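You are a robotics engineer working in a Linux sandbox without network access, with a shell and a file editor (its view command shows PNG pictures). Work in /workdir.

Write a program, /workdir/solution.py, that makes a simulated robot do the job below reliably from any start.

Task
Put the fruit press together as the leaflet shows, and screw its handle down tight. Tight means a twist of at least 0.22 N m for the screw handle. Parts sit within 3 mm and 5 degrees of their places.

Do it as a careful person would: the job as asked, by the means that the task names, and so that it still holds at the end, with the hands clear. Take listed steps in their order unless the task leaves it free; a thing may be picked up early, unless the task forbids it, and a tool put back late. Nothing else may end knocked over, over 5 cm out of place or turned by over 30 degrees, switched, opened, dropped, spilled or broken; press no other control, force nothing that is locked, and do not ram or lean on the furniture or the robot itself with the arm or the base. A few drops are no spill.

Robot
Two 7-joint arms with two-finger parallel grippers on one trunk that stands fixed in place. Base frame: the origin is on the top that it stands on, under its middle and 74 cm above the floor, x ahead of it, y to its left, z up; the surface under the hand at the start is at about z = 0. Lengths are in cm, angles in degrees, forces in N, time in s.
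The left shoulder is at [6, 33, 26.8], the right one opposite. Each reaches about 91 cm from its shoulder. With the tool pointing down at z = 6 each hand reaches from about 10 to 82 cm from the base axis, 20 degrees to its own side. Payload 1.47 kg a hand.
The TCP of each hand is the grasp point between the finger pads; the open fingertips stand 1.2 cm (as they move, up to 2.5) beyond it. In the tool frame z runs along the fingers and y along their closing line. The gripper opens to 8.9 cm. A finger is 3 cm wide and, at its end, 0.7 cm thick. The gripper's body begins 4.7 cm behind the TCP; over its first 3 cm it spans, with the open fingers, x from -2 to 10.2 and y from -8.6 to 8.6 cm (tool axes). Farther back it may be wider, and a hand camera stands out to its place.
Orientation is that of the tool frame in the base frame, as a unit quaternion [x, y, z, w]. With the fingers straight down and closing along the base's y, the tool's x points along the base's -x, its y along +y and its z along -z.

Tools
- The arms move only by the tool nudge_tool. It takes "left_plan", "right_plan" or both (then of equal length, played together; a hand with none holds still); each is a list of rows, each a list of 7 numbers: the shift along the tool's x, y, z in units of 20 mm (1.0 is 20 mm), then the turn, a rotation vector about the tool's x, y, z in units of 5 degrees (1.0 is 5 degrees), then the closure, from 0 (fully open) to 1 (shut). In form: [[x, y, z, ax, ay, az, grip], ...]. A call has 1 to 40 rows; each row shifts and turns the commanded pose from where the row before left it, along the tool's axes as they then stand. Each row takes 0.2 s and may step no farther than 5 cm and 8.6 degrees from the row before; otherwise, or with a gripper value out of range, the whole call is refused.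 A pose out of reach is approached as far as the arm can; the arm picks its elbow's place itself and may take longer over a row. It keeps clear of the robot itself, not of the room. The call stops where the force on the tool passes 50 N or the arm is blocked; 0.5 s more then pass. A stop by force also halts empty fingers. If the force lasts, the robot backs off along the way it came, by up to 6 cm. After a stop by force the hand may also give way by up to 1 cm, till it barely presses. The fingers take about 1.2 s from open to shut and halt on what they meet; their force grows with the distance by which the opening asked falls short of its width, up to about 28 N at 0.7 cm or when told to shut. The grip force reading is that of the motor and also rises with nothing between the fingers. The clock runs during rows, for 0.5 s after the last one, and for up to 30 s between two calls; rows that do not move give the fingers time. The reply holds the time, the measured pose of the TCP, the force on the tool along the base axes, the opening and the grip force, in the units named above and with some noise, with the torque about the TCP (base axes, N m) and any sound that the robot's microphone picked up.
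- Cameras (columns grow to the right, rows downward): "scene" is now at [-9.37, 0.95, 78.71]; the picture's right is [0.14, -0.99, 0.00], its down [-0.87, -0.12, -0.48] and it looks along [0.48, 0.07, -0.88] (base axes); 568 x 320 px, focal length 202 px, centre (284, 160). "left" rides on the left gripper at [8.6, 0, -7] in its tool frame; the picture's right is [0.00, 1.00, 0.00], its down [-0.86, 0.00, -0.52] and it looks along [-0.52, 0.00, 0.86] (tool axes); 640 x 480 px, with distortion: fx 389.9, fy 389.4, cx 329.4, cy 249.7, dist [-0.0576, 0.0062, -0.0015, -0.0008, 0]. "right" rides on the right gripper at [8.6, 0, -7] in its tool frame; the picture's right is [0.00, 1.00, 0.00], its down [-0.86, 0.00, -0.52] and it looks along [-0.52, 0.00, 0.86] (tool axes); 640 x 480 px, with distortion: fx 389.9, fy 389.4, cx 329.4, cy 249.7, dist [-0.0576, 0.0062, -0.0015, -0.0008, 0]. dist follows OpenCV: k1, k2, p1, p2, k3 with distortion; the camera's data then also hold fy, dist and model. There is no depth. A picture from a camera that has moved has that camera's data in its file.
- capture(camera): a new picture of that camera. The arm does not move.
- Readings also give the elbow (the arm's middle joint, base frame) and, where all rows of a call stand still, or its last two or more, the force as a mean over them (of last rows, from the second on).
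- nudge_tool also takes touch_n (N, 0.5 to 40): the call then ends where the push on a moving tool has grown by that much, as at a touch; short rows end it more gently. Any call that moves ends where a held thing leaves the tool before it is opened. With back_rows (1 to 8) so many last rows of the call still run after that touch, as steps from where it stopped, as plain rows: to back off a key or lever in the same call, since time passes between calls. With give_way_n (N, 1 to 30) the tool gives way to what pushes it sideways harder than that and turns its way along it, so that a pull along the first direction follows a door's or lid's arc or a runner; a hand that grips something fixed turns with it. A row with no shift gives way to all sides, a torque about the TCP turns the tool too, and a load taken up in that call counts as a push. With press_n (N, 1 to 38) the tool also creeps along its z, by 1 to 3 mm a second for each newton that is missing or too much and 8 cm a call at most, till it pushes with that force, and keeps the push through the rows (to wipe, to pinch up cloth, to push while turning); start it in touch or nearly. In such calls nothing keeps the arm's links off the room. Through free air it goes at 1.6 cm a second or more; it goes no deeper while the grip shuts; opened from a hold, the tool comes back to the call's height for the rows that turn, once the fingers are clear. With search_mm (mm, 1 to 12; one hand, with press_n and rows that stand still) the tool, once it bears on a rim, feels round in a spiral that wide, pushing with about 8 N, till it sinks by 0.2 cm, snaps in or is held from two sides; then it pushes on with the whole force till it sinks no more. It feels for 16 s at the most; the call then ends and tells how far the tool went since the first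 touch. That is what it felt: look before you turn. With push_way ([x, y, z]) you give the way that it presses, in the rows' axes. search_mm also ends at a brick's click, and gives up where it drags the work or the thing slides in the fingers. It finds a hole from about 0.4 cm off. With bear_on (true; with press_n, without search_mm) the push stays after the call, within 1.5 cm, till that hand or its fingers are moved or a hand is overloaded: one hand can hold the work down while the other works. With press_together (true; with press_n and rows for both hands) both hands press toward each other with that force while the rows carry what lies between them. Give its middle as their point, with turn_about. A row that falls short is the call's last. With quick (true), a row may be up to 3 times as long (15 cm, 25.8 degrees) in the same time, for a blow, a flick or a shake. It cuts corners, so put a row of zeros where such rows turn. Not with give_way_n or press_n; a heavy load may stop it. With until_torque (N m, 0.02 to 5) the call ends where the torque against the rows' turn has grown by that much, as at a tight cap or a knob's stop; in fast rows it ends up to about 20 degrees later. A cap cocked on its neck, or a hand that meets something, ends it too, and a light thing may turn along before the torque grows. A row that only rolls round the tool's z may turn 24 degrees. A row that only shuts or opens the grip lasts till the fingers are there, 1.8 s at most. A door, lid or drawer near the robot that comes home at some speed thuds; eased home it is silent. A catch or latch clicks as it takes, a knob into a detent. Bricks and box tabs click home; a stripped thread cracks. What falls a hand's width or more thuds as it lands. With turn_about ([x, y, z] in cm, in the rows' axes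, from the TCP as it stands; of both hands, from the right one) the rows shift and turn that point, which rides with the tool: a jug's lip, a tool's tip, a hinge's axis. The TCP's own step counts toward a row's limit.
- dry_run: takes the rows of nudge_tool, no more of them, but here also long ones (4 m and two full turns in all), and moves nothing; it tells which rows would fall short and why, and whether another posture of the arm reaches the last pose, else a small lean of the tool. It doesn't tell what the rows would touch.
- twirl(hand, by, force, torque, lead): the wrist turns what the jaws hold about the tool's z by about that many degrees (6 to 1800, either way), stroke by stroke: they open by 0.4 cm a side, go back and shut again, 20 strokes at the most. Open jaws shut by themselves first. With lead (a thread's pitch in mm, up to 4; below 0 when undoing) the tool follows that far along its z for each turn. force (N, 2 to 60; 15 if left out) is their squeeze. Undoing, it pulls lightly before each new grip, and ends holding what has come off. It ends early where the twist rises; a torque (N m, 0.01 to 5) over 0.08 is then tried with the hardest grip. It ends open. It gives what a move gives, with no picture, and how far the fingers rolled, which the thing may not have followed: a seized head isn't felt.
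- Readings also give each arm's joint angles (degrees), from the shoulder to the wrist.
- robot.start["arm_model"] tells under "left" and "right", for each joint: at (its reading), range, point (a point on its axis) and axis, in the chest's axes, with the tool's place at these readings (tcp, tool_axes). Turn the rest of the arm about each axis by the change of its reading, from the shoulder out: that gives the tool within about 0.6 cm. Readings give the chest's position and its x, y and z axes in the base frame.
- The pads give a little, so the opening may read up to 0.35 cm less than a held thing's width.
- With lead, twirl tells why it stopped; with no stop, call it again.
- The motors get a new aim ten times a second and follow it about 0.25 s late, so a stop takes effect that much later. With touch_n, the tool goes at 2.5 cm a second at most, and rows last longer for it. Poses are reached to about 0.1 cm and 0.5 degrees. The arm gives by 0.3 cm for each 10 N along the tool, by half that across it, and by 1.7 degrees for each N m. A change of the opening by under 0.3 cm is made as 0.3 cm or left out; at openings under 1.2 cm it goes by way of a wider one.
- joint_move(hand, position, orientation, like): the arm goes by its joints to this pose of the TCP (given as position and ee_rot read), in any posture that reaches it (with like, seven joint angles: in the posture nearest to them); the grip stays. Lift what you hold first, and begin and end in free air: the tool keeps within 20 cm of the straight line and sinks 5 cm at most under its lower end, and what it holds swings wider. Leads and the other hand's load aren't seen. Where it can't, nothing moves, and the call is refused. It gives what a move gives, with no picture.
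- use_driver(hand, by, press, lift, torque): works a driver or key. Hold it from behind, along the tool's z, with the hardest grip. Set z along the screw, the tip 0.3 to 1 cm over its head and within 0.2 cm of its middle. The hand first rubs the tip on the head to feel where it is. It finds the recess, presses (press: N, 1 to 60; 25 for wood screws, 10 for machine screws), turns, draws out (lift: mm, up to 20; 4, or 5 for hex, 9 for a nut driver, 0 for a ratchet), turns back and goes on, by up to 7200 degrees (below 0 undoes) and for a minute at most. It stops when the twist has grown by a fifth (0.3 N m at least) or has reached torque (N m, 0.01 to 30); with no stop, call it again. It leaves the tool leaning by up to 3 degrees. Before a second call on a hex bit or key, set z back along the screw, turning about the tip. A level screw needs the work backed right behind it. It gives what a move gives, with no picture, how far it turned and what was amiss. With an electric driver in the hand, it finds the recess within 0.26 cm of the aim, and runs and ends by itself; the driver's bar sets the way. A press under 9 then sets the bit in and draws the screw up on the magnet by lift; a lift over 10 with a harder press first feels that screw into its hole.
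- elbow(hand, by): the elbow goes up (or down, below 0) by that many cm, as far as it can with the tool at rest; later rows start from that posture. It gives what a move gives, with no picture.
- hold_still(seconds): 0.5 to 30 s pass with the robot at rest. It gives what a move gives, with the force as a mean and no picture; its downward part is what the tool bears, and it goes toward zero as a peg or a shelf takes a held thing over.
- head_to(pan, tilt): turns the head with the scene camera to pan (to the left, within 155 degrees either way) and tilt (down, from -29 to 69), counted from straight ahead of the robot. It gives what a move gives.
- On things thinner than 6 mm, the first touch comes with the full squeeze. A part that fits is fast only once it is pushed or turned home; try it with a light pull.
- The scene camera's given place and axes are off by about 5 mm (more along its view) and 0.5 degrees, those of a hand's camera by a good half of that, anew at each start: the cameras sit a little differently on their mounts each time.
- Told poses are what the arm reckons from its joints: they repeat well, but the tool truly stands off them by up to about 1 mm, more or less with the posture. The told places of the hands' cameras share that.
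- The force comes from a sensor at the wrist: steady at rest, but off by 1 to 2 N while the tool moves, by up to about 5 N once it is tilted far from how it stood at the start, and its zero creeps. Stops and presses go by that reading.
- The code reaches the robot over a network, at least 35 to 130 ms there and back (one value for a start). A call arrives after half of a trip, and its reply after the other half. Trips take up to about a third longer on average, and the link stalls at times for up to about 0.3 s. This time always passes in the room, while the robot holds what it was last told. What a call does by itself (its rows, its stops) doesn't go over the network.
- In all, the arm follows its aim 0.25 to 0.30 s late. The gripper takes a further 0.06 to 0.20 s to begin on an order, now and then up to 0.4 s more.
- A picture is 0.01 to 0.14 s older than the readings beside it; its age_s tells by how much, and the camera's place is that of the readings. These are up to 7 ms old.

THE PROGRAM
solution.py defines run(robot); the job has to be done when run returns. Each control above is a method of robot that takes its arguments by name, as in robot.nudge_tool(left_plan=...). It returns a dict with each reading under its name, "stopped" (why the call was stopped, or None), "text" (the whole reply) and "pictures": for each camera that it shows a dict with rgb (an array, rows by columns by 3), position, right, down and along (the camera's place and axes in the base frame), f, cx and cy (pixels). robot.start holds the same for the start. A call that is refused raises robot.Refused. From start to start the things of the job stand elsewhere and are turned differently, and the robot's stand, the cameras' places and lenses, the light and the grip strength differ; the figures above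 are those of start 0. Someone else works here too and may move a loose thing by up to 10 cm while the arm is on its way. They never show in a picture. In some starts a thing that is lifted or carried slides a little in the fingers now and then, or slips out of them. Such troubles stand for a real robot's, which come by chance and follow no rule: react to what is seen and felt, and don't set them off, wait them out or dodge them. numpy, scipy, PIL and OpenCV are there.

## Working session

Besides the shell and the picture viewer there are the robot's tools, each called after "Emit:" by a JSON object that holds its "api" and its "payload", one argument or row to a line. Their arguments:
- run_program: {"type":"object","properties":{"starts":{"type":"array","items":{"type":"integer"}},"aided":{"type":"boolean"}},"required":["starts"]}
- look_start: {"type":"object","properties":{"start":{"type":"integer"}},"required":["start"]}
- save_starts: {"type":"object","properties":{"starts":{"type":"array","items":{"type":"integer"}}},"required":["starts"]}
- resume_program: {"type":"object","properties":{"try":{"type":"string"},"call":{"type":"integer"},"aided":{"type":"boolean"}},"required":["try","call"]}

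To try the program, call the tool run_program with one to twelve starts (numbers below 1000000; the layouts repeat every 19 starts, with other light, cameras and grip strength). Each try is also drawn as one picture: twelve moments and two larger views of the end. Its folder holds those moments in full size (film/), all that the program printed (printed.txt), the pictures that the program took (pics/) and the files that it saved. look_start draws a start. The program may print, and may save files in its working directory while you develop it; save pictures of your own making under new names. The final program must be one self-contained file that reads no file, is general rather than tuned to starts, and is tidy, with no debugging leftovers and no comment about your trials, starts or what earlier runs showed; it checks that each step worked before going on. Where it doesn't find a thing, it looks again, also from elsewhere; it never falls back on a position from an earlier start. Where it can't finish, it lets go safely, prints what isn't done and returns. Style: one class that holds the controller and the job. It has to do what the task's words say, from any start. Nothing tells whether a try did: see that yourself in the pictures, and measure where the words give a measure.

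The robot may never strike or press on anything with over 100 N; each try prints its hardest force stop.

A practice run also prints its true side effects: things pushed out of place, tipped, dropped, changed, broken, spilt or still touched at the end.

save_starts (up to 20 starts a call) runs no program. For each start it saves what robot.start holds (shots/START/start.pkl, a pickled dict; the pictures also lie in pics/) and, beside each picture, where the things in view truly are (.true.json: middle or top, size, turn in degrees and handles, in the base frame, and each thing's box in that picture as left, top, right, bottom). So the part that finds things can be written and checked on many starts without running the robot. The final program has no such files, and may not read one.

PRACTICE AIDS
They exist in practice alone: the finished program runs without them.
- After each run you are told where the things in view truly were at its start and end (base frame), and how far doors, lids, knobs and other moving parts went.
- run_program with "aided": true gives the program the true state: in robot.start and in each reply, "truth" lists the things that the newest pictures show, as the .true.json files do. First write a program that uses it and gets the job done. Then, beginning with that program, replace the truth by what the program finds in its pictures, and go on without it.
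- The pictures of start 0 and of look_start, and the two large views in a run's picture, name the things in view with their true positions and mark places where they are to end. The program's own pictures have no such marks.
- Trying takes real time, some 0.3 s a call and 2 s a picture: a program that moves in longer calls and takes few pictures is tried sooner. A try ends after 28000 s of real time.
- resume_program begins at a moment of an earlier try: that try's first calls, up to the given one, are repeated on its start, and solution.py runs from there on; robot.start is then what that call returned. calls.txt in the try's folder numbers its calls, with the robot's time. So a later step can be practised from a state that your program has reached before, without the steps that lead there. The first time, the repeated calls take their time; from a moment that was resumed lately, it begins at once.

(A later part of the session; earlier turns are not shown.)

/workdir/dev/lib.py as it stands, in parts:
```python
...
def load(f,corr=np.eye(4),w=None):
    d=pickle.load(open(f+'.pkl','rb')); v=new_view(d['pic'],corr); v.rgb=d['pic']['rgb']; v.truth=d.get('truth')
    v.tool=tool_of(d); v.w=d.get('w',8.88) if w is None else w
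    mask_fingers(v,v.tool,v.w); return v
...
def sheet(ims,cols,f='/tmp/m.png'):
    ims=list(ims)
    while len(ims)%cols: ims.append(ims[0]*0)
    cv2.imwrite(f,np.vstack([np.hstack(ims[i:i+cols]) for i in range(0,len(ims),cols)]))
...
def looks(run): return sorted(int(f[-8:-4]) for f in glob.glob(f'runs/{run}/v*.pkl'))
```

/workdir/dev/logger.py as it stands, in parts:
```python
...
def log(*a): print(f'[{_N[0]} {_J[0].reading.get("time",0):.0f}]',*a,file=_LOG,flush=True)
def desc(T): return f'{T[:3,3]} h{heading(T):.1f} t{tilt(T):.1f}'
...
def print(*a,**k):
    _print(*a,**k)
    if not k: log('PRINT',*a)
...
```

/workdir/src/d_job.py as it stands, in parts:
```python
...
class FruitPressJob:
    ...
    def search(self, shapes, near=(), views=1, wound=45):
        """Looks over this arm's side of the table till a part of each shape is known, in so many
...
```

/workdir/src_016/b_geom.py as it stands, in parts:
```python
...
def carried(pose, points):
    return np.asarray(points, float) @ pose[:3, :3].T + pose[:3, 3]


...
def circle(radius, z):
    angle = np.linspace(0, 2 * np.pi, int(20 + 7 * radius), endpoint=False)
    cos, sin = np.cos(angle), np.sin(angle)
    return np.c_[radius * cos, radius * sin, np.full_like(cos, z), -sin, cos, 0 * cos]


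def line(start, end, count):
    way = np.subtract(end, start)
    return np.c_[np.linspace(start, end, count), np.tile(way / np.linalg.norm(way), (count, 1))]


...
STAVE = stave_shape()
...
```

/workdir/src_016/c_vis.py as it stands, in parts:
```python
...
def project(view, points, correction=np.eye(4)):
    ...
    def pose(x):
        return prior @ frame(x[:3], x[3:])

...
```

```bash
cd /workdir; nproc; free -g | head -2; ./build.sh; cat dev/logger.py dev/drop.py dev/survey.py dev/askew.py dev/lib.py dev/lg.sh
```

```text
2
               total        used        free      shared  buff/cache   available
Mem:               3           0           2           0           0           3
1127 solution.py


# ======== DEV LOGGING (not in the final program)
import pickle, traceback, functools
np.set_printoptions(precision=2, suppress=True, linewidth=250)
_LOG=open('log.txt','w'); _J=[None]; _N=[0]
def log(*a): print(f'[{_N[0]} {_J[0].reading.get("time",0):.0f}]',*a,file=_LOG,flush=True)
def desc(T): return f'{T[:3,3]} h{heading(T):.1f} t{tilt(T):.1f}'
class _Robot:
    def __init__(s,r): s.r=r; s.start=r.start; s.truth=None; s.dry=0; s.Refused=r.Refused
    def __getattr__(s,n):
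        f=getattr(s.r,n)
        def g(**k):
            o=f(**k); _N[0]+=1
            if o.get('truth'): s.truth=o['truth']
            if n=='capture': s.pic=o['pictures'][k['camera']]
            elif n=='dry_run':
                s.dry+=1
            else:
                h='left' if 'left_plan' in k or k.get('hand')=='left' else 'right'
                ex=[l[:170] for l in o['text'].split('\n') if l and not l.startswith(('stops so far','time','left_','right_','chest','head','left joints','right joints'))]
                log('   ',h[0],len(k.get(h+'_plan',[])),{a:b for a,b in k.items() if 'plan' not in a} or '',o[h+'_position'],'F',o[h+'_ft_force'],'Mz',o[h+'_moment'][2],'w',o[h+'_grip_width'],'J',[round(j) for j in o[h+'_joint angles']],'E',[round(j) for j in o[h+'_elbow']],*ex[:2])
            return o
        return g
def _wrap(name,fn):
    f=getattr(FruitPressJob,name)
    def g(self,*a,**k):
        o=f(self,*a,**k); fn(self,o,*a,**k); return o
    setattr(FruitPressJob,name,g)
def _look(j,v):
    pickle.dump({'pic':j.robot.pic,'truth':j.robot.truth,'tool':v.tool,'w':j.sensed('grip_width'),'corr':j.arm.correction,'base':j.arm.base,
       'held':j.held and (j.held.shape.name,j.held.pose),'loose':[(p.shape.name,p.pose) for p in j.loose],'fitted':[(p.shape.name,p.pose) for p in j.fitted]},open(f'v{_N[0]:04d}.pkl','wb'))
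_wrap('look',_look)
_wrap('calibrate',lambda j,o,g: log('CAL',j.arm.name,desc(j.arm.base),j.arm.correction[:3,3],turn_of(j.arm.correction)))
_wrap('search',lambda j,o,*a,**k: log('SEARCH',*[f'{p.shape.name[:5]} {desc(p.pose)};' for p in j.loose]))
_wrap('plan_grasp',lambda j,o,p,f: log('GRASP',j.arm.name,p.shape.name,desc(p.pose),*(['none'] if o is None else ['wound',round(j.winding(p.pose@o)),'lean',round(180-tilt(o))]),'dry',j.robot.dry))
_wrap('plan_seat',lambda j,o,*a: log('SEAT',j.held.shape.name,desc(o[0]),'gap',round(o[1],2)))
_wrap('is_seated',lambda j,o,s,seat: log('SEATED',s.name,o))
_wrap('see_load',lambda j,o: log('LOAD',j.held.shape.name,'base moved',None if o is None else change_to(j.arm.base,o)))
_wrap('follow_base',lambda j,o: log('FOLLOW',desc(j.arm.base)))
_home_in=home_in
def home_in(view,shape,guess,*a,**k):
    s,T=_home_in(view,shape,guess,*a,**k); who=traceback.extract_stack()[-2].name
    if who!='refine': d=inverse(guess)@T; log('  fit',who,shape.name,f'{s:.2f}',d[:3,3],turn_of(d))
    return s,T
_refine=refine
def refine(view,shape,guess,*a,**k):
    s,T=_refine(view,shape,guess,*a,**k); who=traceback.extract_stack()[-2].name
    if who!='spot_all': d=inverse(guess)@T; log('  fit',who,shape.name,f'{s:.2f}',d[:3,3],turn_of(d))
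    return s,T
_print=print
def print(*a,**k):
    _print(*a,**k)
    if not k: log('PRINT',*a)
def run(robot):
    _J[0]=j=FruitPressJob(_Robot(robot))
    try: j.run()
    except Exception: log('CRASH',traceback.format_exc()); _print(traceback.format_exc()[-600:])
    t=j.robot.truth
    if t:
        j.robot.capture(camera='scene'); t=j.robot.truth
        log('END',*[f"{x['name'].split()[-1][:2]}{x['centre'][2]}"+(f"t{x['tilt']}" if x['tilt']>1 else '')+(f"{np.array(x['centre'][:2])-j.arm.base[:2,3]}" if 'hoop' in x['name'] else '') for x in t if any(k in x['name'] for k in ('stave','hoop','disc','plate','spacer','washer','handle'))])

# ---- dev: let the held part go at a random row of the carry
import random
def drop_on_way(self, goal, rnd):
    rows=self.rows(self.route(goal),4.0); k=rnd.randrange(1,len(rows))
    plan=self.plan(rows[:k+3]); key=next(iter(plan))
    for r in plan[key][k:]: r[6]=float(np.clip(1-(self.held.shape.width+1.2)/WIDE_OPEN,0,1))
    if k>40-3: return
    self.reading=self.robot.nudge_tool(**plan); self.take_up_aim()
    log('DROP',self.held.shape.name,k,len(rows),self.tool()[:3,3]); self.held=None

# ---- dev: let the held part go at a random row of the carry
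import random
def drop_on_way(self, goal, rnd):
    rows=self.rows(self.route(goal),4.0); k=rnd.randrange(1,len(rows))
    plan=self.plan(rows[:k+3]); key=next(iter(plan))
    for r in plan[key][k:]: r[6]=float(np.clip(1-(self.held.shape.width+1.2)/WIDE_OPEN,0,1))
    if k>40-3: return
    self.reading=self.robot.nudge_tool(**plan); self.take_up_aim()
    log('DROP',self.held.shape.name,k,len(rows),self.tool()[:3,3]); self.held=None
def build(self):
    rnd=random.Random(int(self.robot.start['left_position'][0]*1000+self.robot.start['pictures']['scene']['rgb'].sum()))
    self.prepare()
    def drop(shape,seats,mouth):
        try:
            self.pick(shape,[]); entry=mouth-seats[0][2,3]; seat,gap=self.plan_seat(seats,entry)
            drop_on_way(self,raised(entry+1.2)@self.arm.base@seat@inverse(self.held.pose),rnd)
            near=self.tool()[:3,3]*(1,1,0)+(0,0,3); ns=[]
            for wound,lean in ((45,24),(10,6),(130,6),(250,6)):
                if self.look_at(near,wound,lean,(0,-3,35)): ns.append(_N[0])
            log('VIEWS',shape.name,ns,near)
        except RuntimeError as e: log('ERR',e); self.let_go()
    free=lambda: [p for p in POCKETS if all(apart(p,q.pose)>1 for q in self.fitted)]
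    if rnd.random()<0.4: drop(DISC,[raised(FLOOR)],SPINDLE_TOP)
    else: self.fit(DISC,[raised(FLOOR)],SPINDLE_TOP)
    ds=rnd.sample(range(8),3)
    for i in range(8):
        if not self.known(STAVE): break
        if i in ds: drop(STAVE,free(),4.8)
        else:
            try:
                self.pick(STAVE,[]); seat,gap=self.plan_seat(free(),2.2); self.insert(seat,2.2,gap); self.let_go()
                self.fitted.append(SimpleNamespace(shape=STAVE,pose=seat))
            except RuntimeError as e: log('ERR',e); self.put_back()
    drop(PLATE,[raised(5.0)],SPINDLE_TOP); drop(HOOP,[raised(11.2)],12.8)
    for sh,z in ((SPACER,9),(SPACER,11.6),(WASHER,14.2),(HANDLE,15.8)):
        if self.known(sh): drop(sh,[raised(z)],SPINDLE_TOP)
FruitPressJob.build=build
def fallen_poses(shape):
    """Ways in which a fallen part may lie, in coarse steps, with its middle over the origin."""
    slopes = np.arange(0, 91 if shape.name in ("stave","spacer block","washer","handle") else 181, 22.5)
    for slope, spin, ground in itertools.product(slopes, np.arange(0, shape.period or 1, 45), (1.5, 6)):
        for way in range(0, 360 if slope % 180 else 45 if shape.period else 1, 15):
            pose = yawed(way) @ frame(turn=(slope, 0, 0)) @ yawed(spin)
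            points = carried(pose, shape.edges[:, :3])
            yield frame((*-points.mean(0)[:2], ground - points[:, 2].min())) @ pose

def settle(view, shape, guess, screens=()):
    middle = raised(shape.height / 2)
    centred = placed(shape, inverse(middle))
    turns = [frame(turn=t) for t in grid((-8,0,8),(-8,0,8),(-15,0,15) if shape.period else [0])]
    score, pose = home_in(view, centred, guess @ middle, grid(span(0.6,0.3),span(0.6,0.3),span(0.6,0.3)), turns, [2,2,2,15,15,25], screens)
    return score, pose @ inverse(middle)

def spot_fallen(view, shape, around, radius, screens=(), top=20):
    shifts = grid(span(5.6, 0.8), span(5.6, 0.8), [0])
    tries = []
    for tile, rest in itertools.product(grid(span(radius, 12), span(radius, 12), [0]) + [*around[:2], 0], list(fallen_poses(shape))):
        scores = likeness(view, shape, frame(tile) @ rest, shifts, 0.45, (), 50)
        tries.append((scores.max(), frame(tile + shifts[scores.argmax()]) @ rest))
    tries.sort(key=lambda e: -e[0])
    return tries
import pickle,glob,os,sys
for f in ('a_head','b_geom','c_vis'): exec(open(f'/workdir/src/{f}.py').read())
np.set_printoptions(precision=3, suppress=True, linewidth=200)
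def tool_of(d):
    p,R=d['pose']; T=frame(p); T[:3,:3]=R; return T
def load(f,corr=np.eye(4),w=None):
    d=pickle.load(open(f+'.pkl','rb')); v=new_view(d['pic'],corr); v.rgb=d['pic']['rgb']; v.truth=d.get('truth')
    v.tool=tool_of(d); v.w=d.get('w',8.88) if w is None else w
    mask_fingers(v,v.tool,v.w); return v
def draw(v,items,scale=2,crop=None,screens=(),label=''):
    im=v.rgb[...,::-1].copy(); b=cv2.morphologyEx(v.free,cv2.MORPH_GRADIENT,np.ones((2,2)))>0; im[b]=(255,0,255)
    im=cv2.resize(im,None,fx=scale,fy=scale,interpolation=cv2.INTER_CUBIC); uv=np.zeros((1,2))
    for sh,T in items:
        uv=(project(v,carried(T,outline(v,sh,T,screens)[:,:3]))+.5)*scale-.5
        for u in uv:
            if np.all(np.abs(u)<1e4): cv2.circle(im,(int(u[0]*16),int(u[1]*16)),18,(0,255,0),-1,cv2.LINE_AA,4)
    if crop:
        c=np.clip(((uv.min(0)+uv.max(0))/2).astype(int),crop,np.array(im.shape[1::-1])-crop); im=im[c[1]-crop:c[1]+crop,c[0]-crop:c[0]+crop].copy()
    cv2.putText(im,label,(4,14),0,0.5,(0,255,255),1)
    return im
def sheet(ims,cols,f='/tmp/m.png'):
    ims=list(ims)
    while len(ims)%cols: ims.append(ims[0]*0)
    cv2.imwrite(f,np.vstack([np.hstack(ims[i:i+cols]) for i in range(0,len(ims),cols)]))
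RUNS=['runs/009_start5']+[f'runs/010_start{i}' for i in (0,7,9,11,18)]
def truth(run,name): return [t for t in pickle.load(open(run+'/start.pkl','rb'))['truth'] if name in t['name']]
def desc(T): return f'{T[:3,3]} h{heading(T):.2f} t{tilt(T):.1f}'
SH={s.name:s for s in (BASE,STAVE,HOOP,HANDLE,DISC,PLATE,SPACER,WASHER)}
def lv(run,n):
    d=pickle.load(open(f'runs/{run}/v{n:04d}.pkl','rb')); v=new_view(d['pic'],d['corr']); v.rgb=d['pic']['rgb']; v.truth=d['truth']; v.tool=d['tool']; v.w=d['w']; v.base=d['base']
    mask_fingers(v,v.tool,v.w); P=lambda n,T: SimpleNamespace(shape=SH[n],pose=T)
    v.held=d['held'] and P(*d['held']); v.loose=[P(*x) for x in d['loose']]; v.fitted=[P(n,v.base@T) for n,T in d['fitted']]
    v.press=[P('base',v.base)]+v.fitted if v.base is not None else []
    return v
def looks(run): return sorted(int(f[-8:-4]) for f in glob.glob(f'runs/{run}/v*.pkl'))
#!/bin/bash
# summary of a log: dev/lg.sh run [from] [to]
grep -v -E "\]     [lrd] |\]    dry|SEARCH|calibrate" runs/$1/log.txt | awk -v a=${2:-0} -v b=${3:-99999} '{n=substr($1,2)+0} n>=a&&n<=b' | grep -v -E "LOAD|SEATED.*True" | sed -E 's/ +/ /g; s/\[ /[/g' | cut -c1-150
```

Emit:
{"api": "run_program", "payload": {
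  "starts": [81,75,69]
}}

```text
start 81: the program ran to its end; ended at 810 s after 463 calls; force stops 0; side effects: none; picture: runs/018_start81/film.png
truly, at the start (base frame, cm): fruit press base middle [21.4, 22.0, 8.2], turned -90.0 degrees; basket stave middle [29.9, 60.1, 5.8], turned -86.0 degrees; basket stave middle [30.3, 53.5, 5.8], turned -86.0 degrees; basket stave middle [30.8, 46.9, 5.8], turned -86.0 degrees; basket stave middle [31.2, 40.3, 5.8], turned -86.0 degrees; basket stave middle [34.9, 60.4, 5.8], turned -86.0 degrees; basket stave middle [35.3, 53.8, 5.8], turned -86.0 degrees; basket stave middle [35.8, 47.2, 5.8], turned -86.0 degrees; basket stave middle [36.2, 40.7, 5.8], turned -86.0 degrees; basket hoop middle [28.5, 4.0, 1.7], turned -13.0 degrees; spacer block middle [33.1, -13.0, 2.1], turned -90.0 degrees; spacer block middle [23.3, -13.2, 2.1], turned 134.0 degrees; thrust washer middle [16.1, -12.5, 1.9], turned -90.0 degrees; screw handle middle [16.1, 1.0, 2.0], turned -90.0 degrees; fruit press leaflet middle [50.7, -9.3, 13.3], turned -92.0 degrees; hoop board middle [24.6, -4.5, 0.8], turned -90.0 degrees
truly, at the end (base frame, cm): fruit press base middle [21.4, 22.0, 8.2], turned -90.0 degrees; basket stave middle [16.7, 22.0, 7.6], turned -90.0 degrees; basket stave middle [18.4, 26.0, 7.6], turned -135.0 degrees; basket stave middle [26.3, 18.0, 7.6], turned -135.0 degrees; basket stave middle [22.3, 27.6, 7.6], turned 0.0 degrees; basket stave middle [18.4, 18.1, 7.6], turned -45.0 degrees; basket stave middle [27.9, 22.0, 7.6], turned -90.0 degrees; basket stave middle [22.3, 16.4, 7.6], turned 180.0 degrees; basket hoop middle [22.3, 22.0, 12.1], turned 45.0 degrees; pressing plate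 middle [22.2, 21.9, 7.0], turned 158.0 degrees; spacer block middle [22.4, 22.1, 12.9], turned 90.0 degrees; spacer block middle [22.3, 22.1, 10.3], turned -60.0 degrees; thrust washer middle [22.4, 22.1, 14.5], turned 60.0 degrees; screw handle middle [22.3, 22.0, 16.0], turned 111.0 degrees; stave rack middle [25.6, 49.9, 1.3], turned -86.0 degrees
The press is put together and its handle is tight.

start 75: the program ran to its end; ended at 689 s after 429 calls; force stops 0; side effects: none; picture: runs/018_start75/film.png
truly, at the start (base frame, cm): fruit press base middle [28.2, 1.3, 8.2], turned -88.0 degrees; basket stave middle [34.6, 38.4, 5.8], turned -90.0 degrees; basket stave middle [34.6, 31.8, 5.8], turned -90.0 degrees; basket stave middle [34.6, 25.2, 5.8], turned -90.0 degrees; basket stave middle [34.6, 18.6, 5.8], turned -90.0 degrees; basket stave middle [39.6, 38.4, 5.8], turned -90.0 degrees; basket stave middle [39.6, 31.8, 5.8], turned -90.0 degrees; basket stave middle [39.6, 25.2, 5.8], turned -90.0 degrees; basket stave middle [39.6, 18.6, 5.8], turned -90.0 degrees; basket hoop middle [34.7, -18.8, 1.7], turned -90.0 degrees; sieve disc middle [17.6, 21.5, 2.0], turned -135.0 degrees; pressing plate middle [17.8, 37.0, 2.8], turned -106.0 degrees; spacer block middle [38.4, -32.9, 2.1], turned -90.0 degrees; spacer block middle [31.1, -30.6, 2.1], turned -58.0 degrees; thrust washer middle [21.4, -32.3, 1.9], turned -90.0 degrees; screw handle middle [21.4, -18.8, 2.0], turned -90.0 degrees
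truly, at the end (base frame, cm): fruit press base middle [28.2, 1.3, 8.2], turned -88.0 degrees; basket stave middle [28.9, 7.0, 7.6], turned -178.0 degrees; basket stave middle [34.7, 1.6, 7.6], turned -88.0 degrees; basket stave middle [23.5, 1.2, 7.6], turned -88.0 degrees; basket stave middle [25.2, -2.7, 7.6], turned 137.0 degrees; basket stave middle [25.0, 5.2, 7.6], turned -133.0 degrees; basket stave middle [33.2, -2.5, 7.6], turned -134.0 degrees; basket stave middle [32.9, 5.5, 7.6], turned 136.0 degrees; basket hoop middle [29.0, 1.4, 12.1], turned -88.0 degrees; pressing plate middle [29.0, 1.5, 7.0], turned 99.0 degrees; spacer block middle [29.0, 1.4, 10.3], turned -59.0 degrees; spacer block middle [29.1, 1.5, 12.9], turned -26.0 degrees; thrust washer middle [29.0, 1.3, 14.5], turned 32.0 degrees; screw handle middle [29.1, 1.4, 16.0], turned -68.0 degrees; stave rack middle [29.6, 28.5, 1.3], turned -90.0 degrees
The press is put together and its handle is tight.

start 69: the program ran to its end; ended at 679 s after 413 calls; force stops 0; side effects: none; picture: runs/018_start69/film.png
truly, at the start (base frame, cm): fruit press base middle [31.4, 7.0, 8.2], turned -90.0 degrees; basket stave middle [39.6, 43.4, 5.8], turned -90.0 degrees; basket stave middle [39.6, 36.8, 5.8], turned -90.0 degrees; basket stave middle [39.6, 30.2, 5.8], turned -90.0 degrees; basket stave middle [39.6, 23.6, 5.8], turned -90.0 degrees; basket stave middle [44.6, 43.4, 5.8], turned -90.0 degrees; basket stave middle [44.6, 36.8, 5.8], turned -90.0 degrees; basket stave middle [44.6, 30.2, 5.8], turned -90.0 degrees; basket stave middle [44.6, 23.6, 5.8], turned -90.0 degrees; basket hoop middle [37.3, -11.4, 1.7], turned -176.0 degrees; sieve disc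 middle [24.2, 21.7, 2.0], turned 180.0 degrees; pressing plate middle [20.0, 44.7, 2.6], turned -88.0 degrees; spacer block middle [44.1, -25.7, 2.1], turned 78.0 degrees; spacer block middle [35.3, -24.4, 2.1], turned 102.0 degrees; thrust washer middle [26.1, -27.5, 1.9], turned -90.0 degrees; screw handle middle [26.1, -14.0, 2.0], turned -90.0 degrees
truly, at the end (base frame, cm): fruit press base middle [31.4, 7.0, 8.2], turned -90.0 degrees; basket stave middle [36.3, 10.9, 7.6], turned -45.0 degrees; basket stave middle [26.7, 7.0, 7.6], turned -90.0 degrees; basket stave middle [36.2, 3.0, 7.6], turned -135.0 degrees; basket stave middle [28.3, 10.9, 7.6], turned -135.0 degrees; basket stave middle [32.3, 12.6, 7.6], turned -180.0 degrees; basket stave middle [32.3, 1.4, 7.6], turned 180.0 degrees; basket stave middle [28.3, 3.0, 7.6], turned 135.0 degrees; basket stave middle [37.9, 6.9, 7.6], turned -90.0 degrees; basket hoop middle [32.3, 7.0, 12.1], turned 180.0 degrees; pressing plate middle [32.3, 6.9, 7.0], turned 158.0 degrees; spacer block middle [32.4, 7.1, 10.3], turned 107.0 degrees; spacer block middle [32.4, 7.0, 12.9], turned 133.0 degrees; thrust washer middle [32.2, 7.1, 14.5], turned -60.0 degrees; screw handle middle [32.3, 7.0, 16.0], turned -66.0 degrees; stave rack middle [34.6, 33.5, 1.3], turned -90.0 degrees
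The press is put together and its handle is tight.
```

```bash
cd /workdir; cp -r src src_018
cat > dev/t_sv.py <<'E'
exec(open('dev/lib.py').read())
import re
def cases():
    out=[]
    for run in sorted(glob.glob('runs/017_start*')):
        run=run[5:]
        for l in open(f'runs/{run}/log.txt'):
            m=re.search(r'VIEWS (.*) \[([\d, ]*)\] \[(.*)\]',l)
            if m: out.append((run,m[1],[int(x) for x in m[2].split(',') if x.strip()],np.array(m[3].split(),float)))
    return out
if __name__=='__main__':
    for i,(run,name,ns,near) in enumerate(cases()):
        T={}
        for n in ns:
            d=pickle.load(open(f'runs/{run}/v{n:04d}.pkl','rb'))
            for t in d['truth']:
                if name.split()[-1] in t['name'] and 'rack' not in t['name'] and 'board' not in t['name']: T[tuple(t['centre'])]=t
        ts=[t for t in T.values() if name!='stave' or t['tilt']>5]
        ts.sort(key=lambda t:np.linalg.norm(np.array(t['centre'][:2])-near[:2]))
        t=ts[0] if ts else None
        print(i,run[9:],name[:6],len(ns),*( [f"z{t['centre'][2]} t{t['tilt']} d{np.linalg.norm(np.array(t['centre'][:2])-near[:2]):.0f} r{np.linalg.norm(np.array(t['centre'][:2])-d['base'][:2,3]):.0f}"] if t else ['-']),end=' | ')
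    print(t)
E
python3 dev/t_sv.py
```

```text
0 57 sieve  4 z5.8 t121 d4 r4 | 1 57 stave 4 - | 2 57 stave 4 z5.8 t6 d9 r32 | 3 57 pressi 4 z4.8 t29 d8 r12 | 4 57 hoop 4 z1.7 t0 d3 r23 | 5 57 spacer 4 z2.1 t0 d7 r14 | 6 57 spacer 4 z2.1 t180 d4 r21 | 7 57 washer 4 z1.1 t0 d8 r24 | 8 57 handle 4 z6.0 t0 d4 r6 | 9 58 stave 4 z5.8 t6 d0 r27 | 10 58 stave 4 z1.3 t90 d14 r16 | 11 58 stave 4 z1.3 t90 d16 r16 | 12 58 pressi 4 z7.0 t0 d1 r0 | 13 58 hoop 4 z1.7 t0 d4 r23 | 14 58 spacer 4 z2.1 t0 d4 r36 | 15 58 spacer 4 z2.1 t0 d0 r34 | 16 58 washer 4 z1.9 t0 d4 r36 | 17 58 handle 4 z2.0 t0 d4 r13 | 18 59 stave 4 - | 19 59 stave 4 z0.5 t90 d11 r19 | 20 59 pressi 4 z2.8 t0 d6 r27 | 21 59 hoop 4 z4.2 t29 d8 r7 | 22 59 spacer 4 z3.2 t90 d19 r22 | 23 59 spacer 4 z4.0 t5 d8 r12 | 24 59 washer 4 z1.1 t180 d18 r18 | 25 59 handle 4 z2.0 t0 d4 r20 | 26 60 sieve  4 z1.2 t180 d15 r15 | 27 60 stave 4 - | 28 60 stave 4 z4.9 t58 d7 r27 | 29 60 pressi 4 z2.8 t0 d9 r28 | 30 60 hoop 4 z1.7 t0 d9 r16 | 31 60 spacer 4 z2.1 t0 d8 r36 | 32 60 spacer 4 z2.1 t180 d15 r15 | 33 60 washer 4 z0.9 t160 d11 r11 | 34 60 handle 4 z2.0 t159 d9 r11 | 35 62 stave 4 z1.8 t90 d11 r12 | 36 62 stave 4 z2.6 t90 d3 r21 | 37 62 stave 4 z5.3 t90 d2 r4 | 38 62 pressi 4 z4.3 t104 d10 r13 | 39 62 hoop 4 z9.4 t59 d5 r1 | 40 62 spacer 4 z2.1 t0 d3 r34 | 41 62 spacer 4 z2.1 t0 d3 r30 | 42 62 washer 4 z1.1 t180 d3 r14 | 43 62 handle 4 z2.0 t0 d4 r22 | 44 64 sieve  4 z2.0 t0 d0 r35 | 45 64 stave 4 - | 46 64 stave 4 z5.3 t90 d8 r3 | 47 64 stave 4 z5.3 t90 d10 r3 | 48 64 pressi 4 z4.8 t28 d11 r11 | 49 64 hoop 4 z11.3 t35 d3 r3 | 50 64 spacer 4 z2.1 t0 d0 r33 | 51 64 spacer 4 z2.1 t0 d9 r23 | 52 64 washer 4 z1.8 t90 d19 r21 | 53 64 handle 4 z2.5 t90 d14 r20 | 54 66 sieve  4 z1.6 t146 d27 r27 | 55 66 stave 4 z2.4 t90 d4 r26 | 56 66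 stave 4 z2.6 t113 d8 r41 | 57 66 stave 4 z1.3 t90 d17 r22 | 58 66 pressi 4 z4.3 t20 d10 r14 | 59 66 hoop 4 z1.7 t0 d5 r21 | 60 66 spacer 4 z2.1 t0 d1 r34 | 61 66 spacer 4 z2.9 t23 d4 r16 | 62 66 washer 4 z1.1 t0 d3 r28 | 63 66 handle 4 z8.0 t151 d2 r2 | 64 68 stave 4 z2.3 t101 d6 r39 | 65 68 stave 4 z2.3 t101 d15 r39 | 66 68 stave 4 z0.5 t90 d22 r25 | 67 68 pressi 4 z2.5 t6 d7 r30 | 68 68 hoop 4 z1.7 t0 d4 r22 | 69 68 spacer 4 z2.1 t0 d11 r30 | 70 68 spacer 4 z2.1 t0 d3 r36 | 71 68 washer 4 z5.3 t0 d0 r0 | 72 68 handle 4 z1.3 t2 d6 r13 | {'name': 'screw handle', 'centre': [25.9, -13.3, 1.3], 'size': [12.0, 3.4, 2.4], 'yaw': -29.0, 'tilt': 2, 'foot_top_z': [-0.1, 2.6]}
```

```bash
cd /workdir; grep -H "slipped" runs/01[2-6]*/log.txt | cut -c1-110
cat > /tmp/a.py <<'E'
exec(open('dev/t_sv.py').read().split("if __name__")[0])
C=cases(); ims=[]
for i in (10,19,28,35,36,37,46,55,56,57,64,66):
    run,name,ns,near=C[i]
    d=pickle.load(open(f'runs/{run}/v{ns[0]:04d}.pkl','rb'))
    im=cv2.resize(d['pic']['rgb'][...,::-1],(400,300),interpolation=cv2.INTER_AREA); cv2.putText(im,str(i),(4,14),0,0.5,(0,255,255),1); ims.append(im)
sheet(ims,4)
E
python3 /tmp/a.py
```

```text
runs/014_start20/log.txt:[216 306] PRINT Trying again, since the hoop slipped out of the fingers.
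runs/015_start40/log.txt:[157 242] PRINT Trying again, since the stave slipped out of the fingers.
runs/015_start41/log.txt:[91 144] PRINT Trying again, since the stave slipped out of the fingers.
runs/015_start41/log.txt:[167 254] PRINT Trying again, since the stave slipped out of the fingers.
runs/016_start48/log.txt:[276 419] PRINT Trying again, since the washer slipped out of the fingers.
runs/016_start49/log.txt:[180 263] PRINT Trying again, since the stave slipped out of the fingers.
runs/016_start50/log.txt:[118 176] PRINT Trying again, since the stave slipped out of the fingers.
runs/016_start50/log.txt:[307 436] PRINT Trying again, since the washer slipped out of the fingers.
```

View /tmp/m.png

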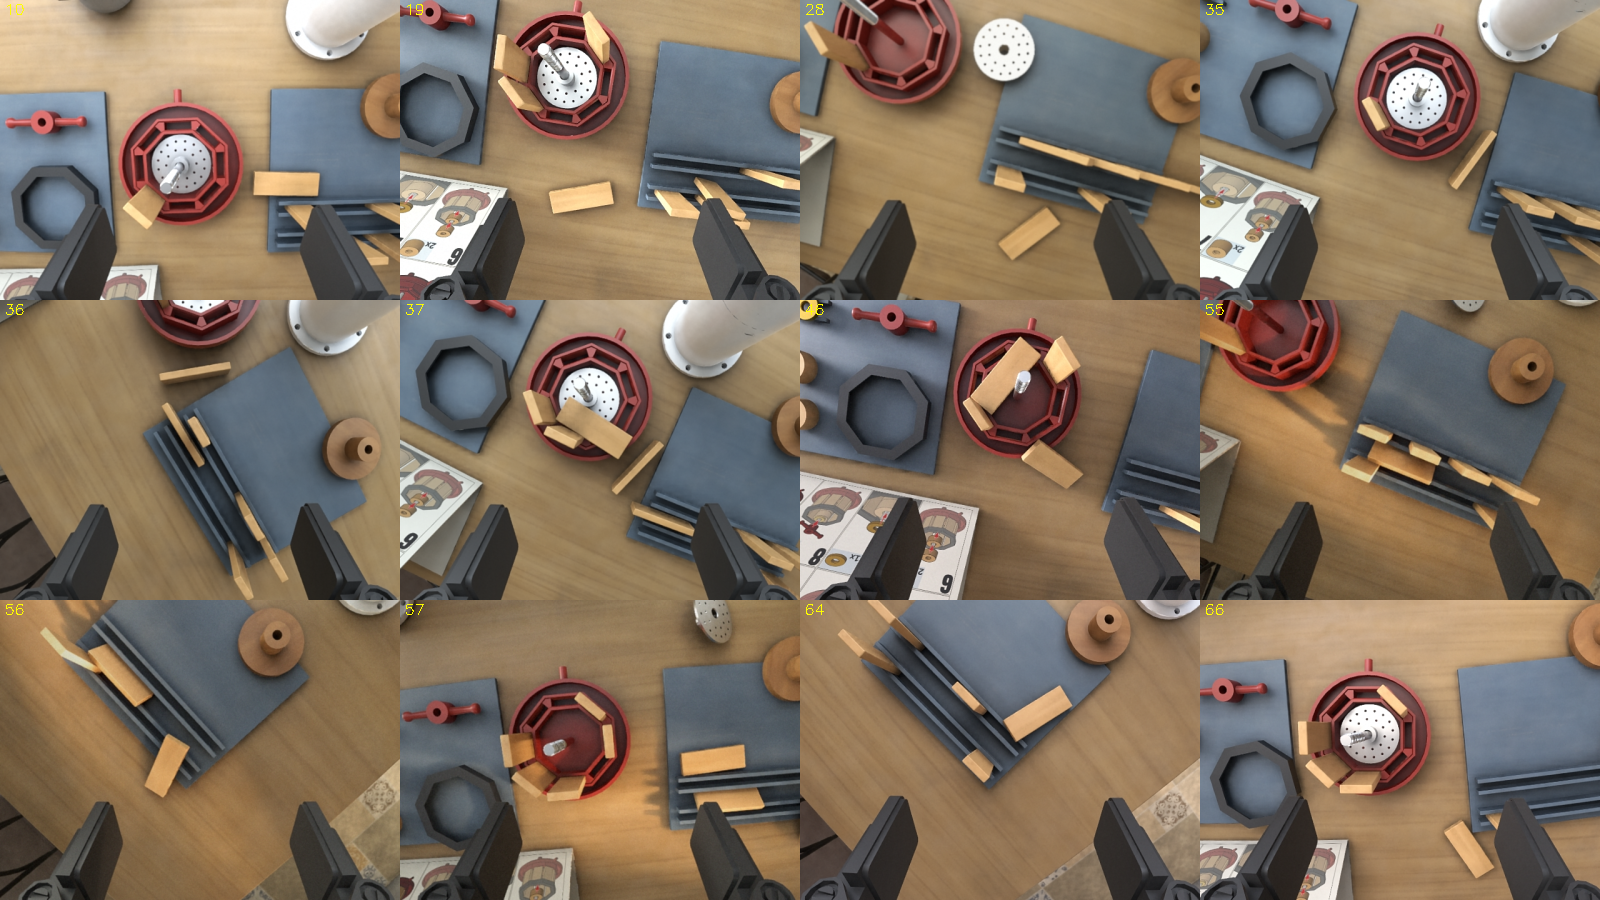

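```bash
cd /workdir; cat > /tmp/a.py <<'E'
exec(open('dev/t_sv.py').read().split("if __name__")[0])
import json
s=pickle.load(open('shots/0/start.pkl','rb')); m=s['arm_model']['left']
tcp=np.array(m['tcp']); A=np.array(m['tool_axes'])
for j in m['joints'] if 'joints' in m else []: print(j['at'],j['range'],np.round(A@(np.array(j['point'])-tcp),1),np.round(A@np.array(j['axis']),2))
print(m.keys())
for d in sorted(glob.glob('shots/*'),key=lambda d:int(d[6:])):
    T={}
    for f in glob.glob(d+'/**/*.true.json',recursive=True):
        j=json.load(open(f)); j=j if isinstance(j,list) else j.get('things',j)
        for t in j: T[t['name']]=t
    b=T.get('fruit press base'); l=T.get('fruit press leaflet')
    if b and l: print(d[6:],np.round(np.array(l['centre'][:2])-b['centre'][:2],0),l['yaw'],end='; ')
print(T.keys(), l, T.get('stave rack'))
run,name,ns,near=cases()[57]
ims=[cv2.resize(pickle.load(open(f'runs/{run}/v{n:04d}.pkl','rb'))['pic']['rgb'][...,::-1],(560,420)) for n in ns]
sheet(ims,2)
E
python3 /tmp/a.py
```

```text
dict_keys(['at', 'range', 'point', 'axis', 'slides', 'tcp', 'tool_axes'])
15 [ 28. -23.] -86.0; dict_keys(['fruit press base', 'basket stave', 'basket hoop', 'sieve disc', 'pressing plate', 'spacer block', 'thrust washer', 'screw handle']) None None
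```

View /tmp/m.png

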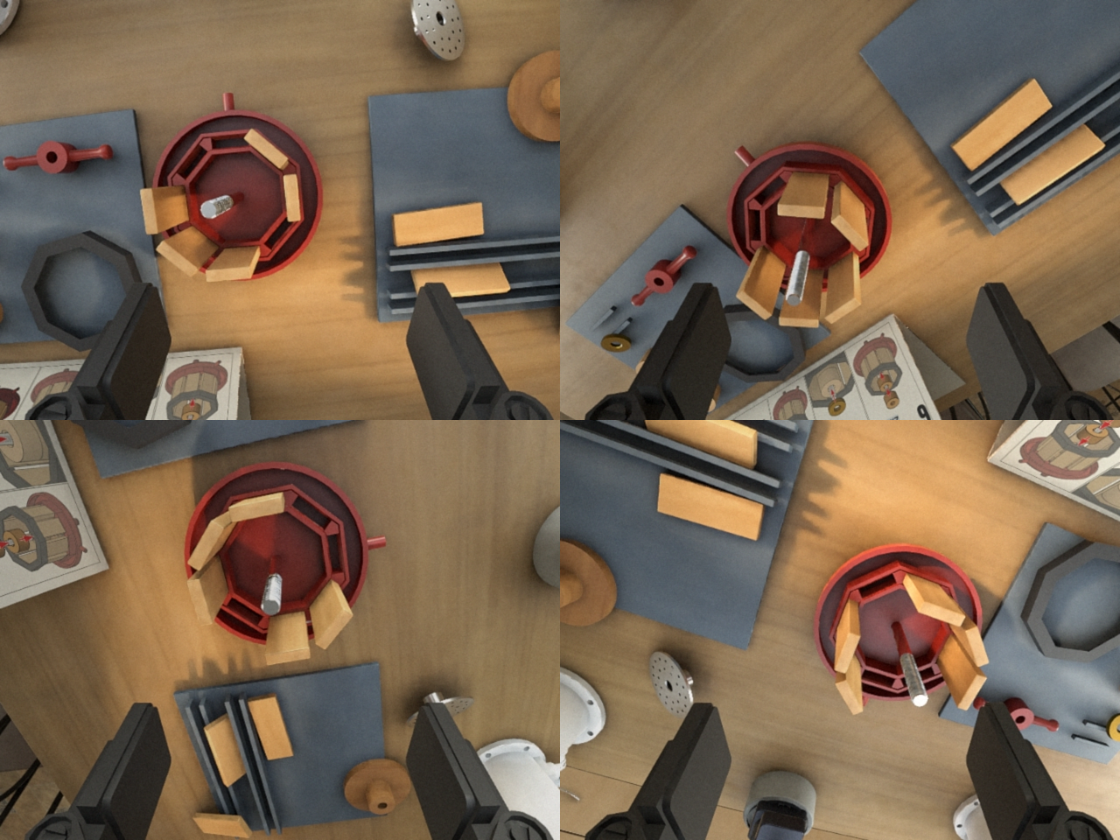

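```bash
cd /workdir; cat > /tmp/a.py <<'E'
exec(open('dev/t_sv.py').read().split("if __name__")[0])
s=pickle.load(open('shots/0/start.pkl','rb')); m=s['arm_model']['left']
tcp=np.array(m['tcp']); A=np.array(m['tool_axes'])
for k in range(3,7): print(m['at'][k],m['range'][k],np.round(A@(np.array(m['point'][k])-tcp),1),np.round(A@np.array(m['axis'][k]),2))
seen={}
for run in sorted(glob.glob('runs/01[2-7]_start*')):
    lay=int(run.split('start')[1])%19
    if lay in seen: continue
    T={}
    for f in sorted(glob.glob(run+'/v*.pkl'))[:16]:
        for t in pickle.load(open(f,'rb'))['truth'] or []: T.setdefault(t['name'],t)
    b=T.get('fruit press base'); l=T.get('fruit press leaflet'); h=T.get('hoop board')
    if b and l: seen[lay]=1; print(lay,b['centre'][:2],np.round(np.array(l['centre'][:2])-b['centre'][:2],0),l['yaw'],end='; ')
print(T.keys(), l, T.get('stave rack'),h)
# rails
run,name,ns,near=cases()[57]
v=lv(run,ns[1]); v0=lv(run,looks(run)[14]); st=[p for p in v0.loose if p.shape is STAVE]; print([desc(p.pose) for p in st])
ims=[]
for n in ns[1:4:2]:
    v=lv(run,n); P=min(st,key=lambda p:p.pose[1,3]+p.pose[0,3]).pose
    xs=np.arange(-7,7,0.025); 
    G=np.stack(np.meshgrid(xs,xs),-1); pts=np.dstack([G,np.full(G.shape[:2],1.8)])
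    uv=project(v,carried(P,pts.reshape(-1,3))).reshape(*G.shape).astype(np.float32)
    im=cv2.remap(v.rgb[...,::-1].copy(),uv,None,cv2.INTER_CUBIC); im=cv2.convertScaleAbs(im,alpha=1.6)
    for k in range(-7,8): cv2.line(im,(0,(k+7)*40),(12,(k+7)*40),(0,255,255),1); cv2.line(im,((k+7)*40,0),((k+7)*40,12),(0,255,255),1)
    cv2.circle(im,(280,280),3,(0,0,255),-1); ims.append(im)
sheet(ims,2)
E
python3 /tmp/a.py
```

```text
120.95 [-3.0, 181.0] [ 32.7  26.9 -19.6] [-0.64  0.74  0.19]
-11.13 [-175.0, 175.0] [  5.7   5.  -24.7] [ 0.75  0.66 -0.07]
85.87 [-95.0, 178.0] [  5.7   5.  -24.7] [-0.66  0.75  0.  ]
-138.52 [-175.0, 175.0] [ -0.   0. -15.] [ 0.  0. -1.]
1 [26.6, 11.0] [ 29. -25.] -87.0; 18 [28.2, 1.3] [ 27. -24.] -89.0; 5 [21.4, 22.0] [ 29. -31.] -92.0; dict_keys(['fruit press base', 'basket stave', 'basket hoop', 'sieve disc', 'pressing plate', 'spacer block', 'thrust washer', 'screw handle']) None None None
['[46.148 20.481  0.81 ] h-91.23 t0.2', '[46.315 26.98   0.81 ] h-89.25 t0.2', '[46.546 33.642  0.795] h-91.89 t0.1', '[41.274 20.544  0.805] h88.80 t0.1', '[41.41  27.139  0.805] h87.95 t0.1', '[41.11  13.973  0.796] h88.73 t0.1', '[41.573 33.718  0.8  ] h-91.66 t0.1', '[46.088 13.857  0.794] h88.79 t0.1']
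```

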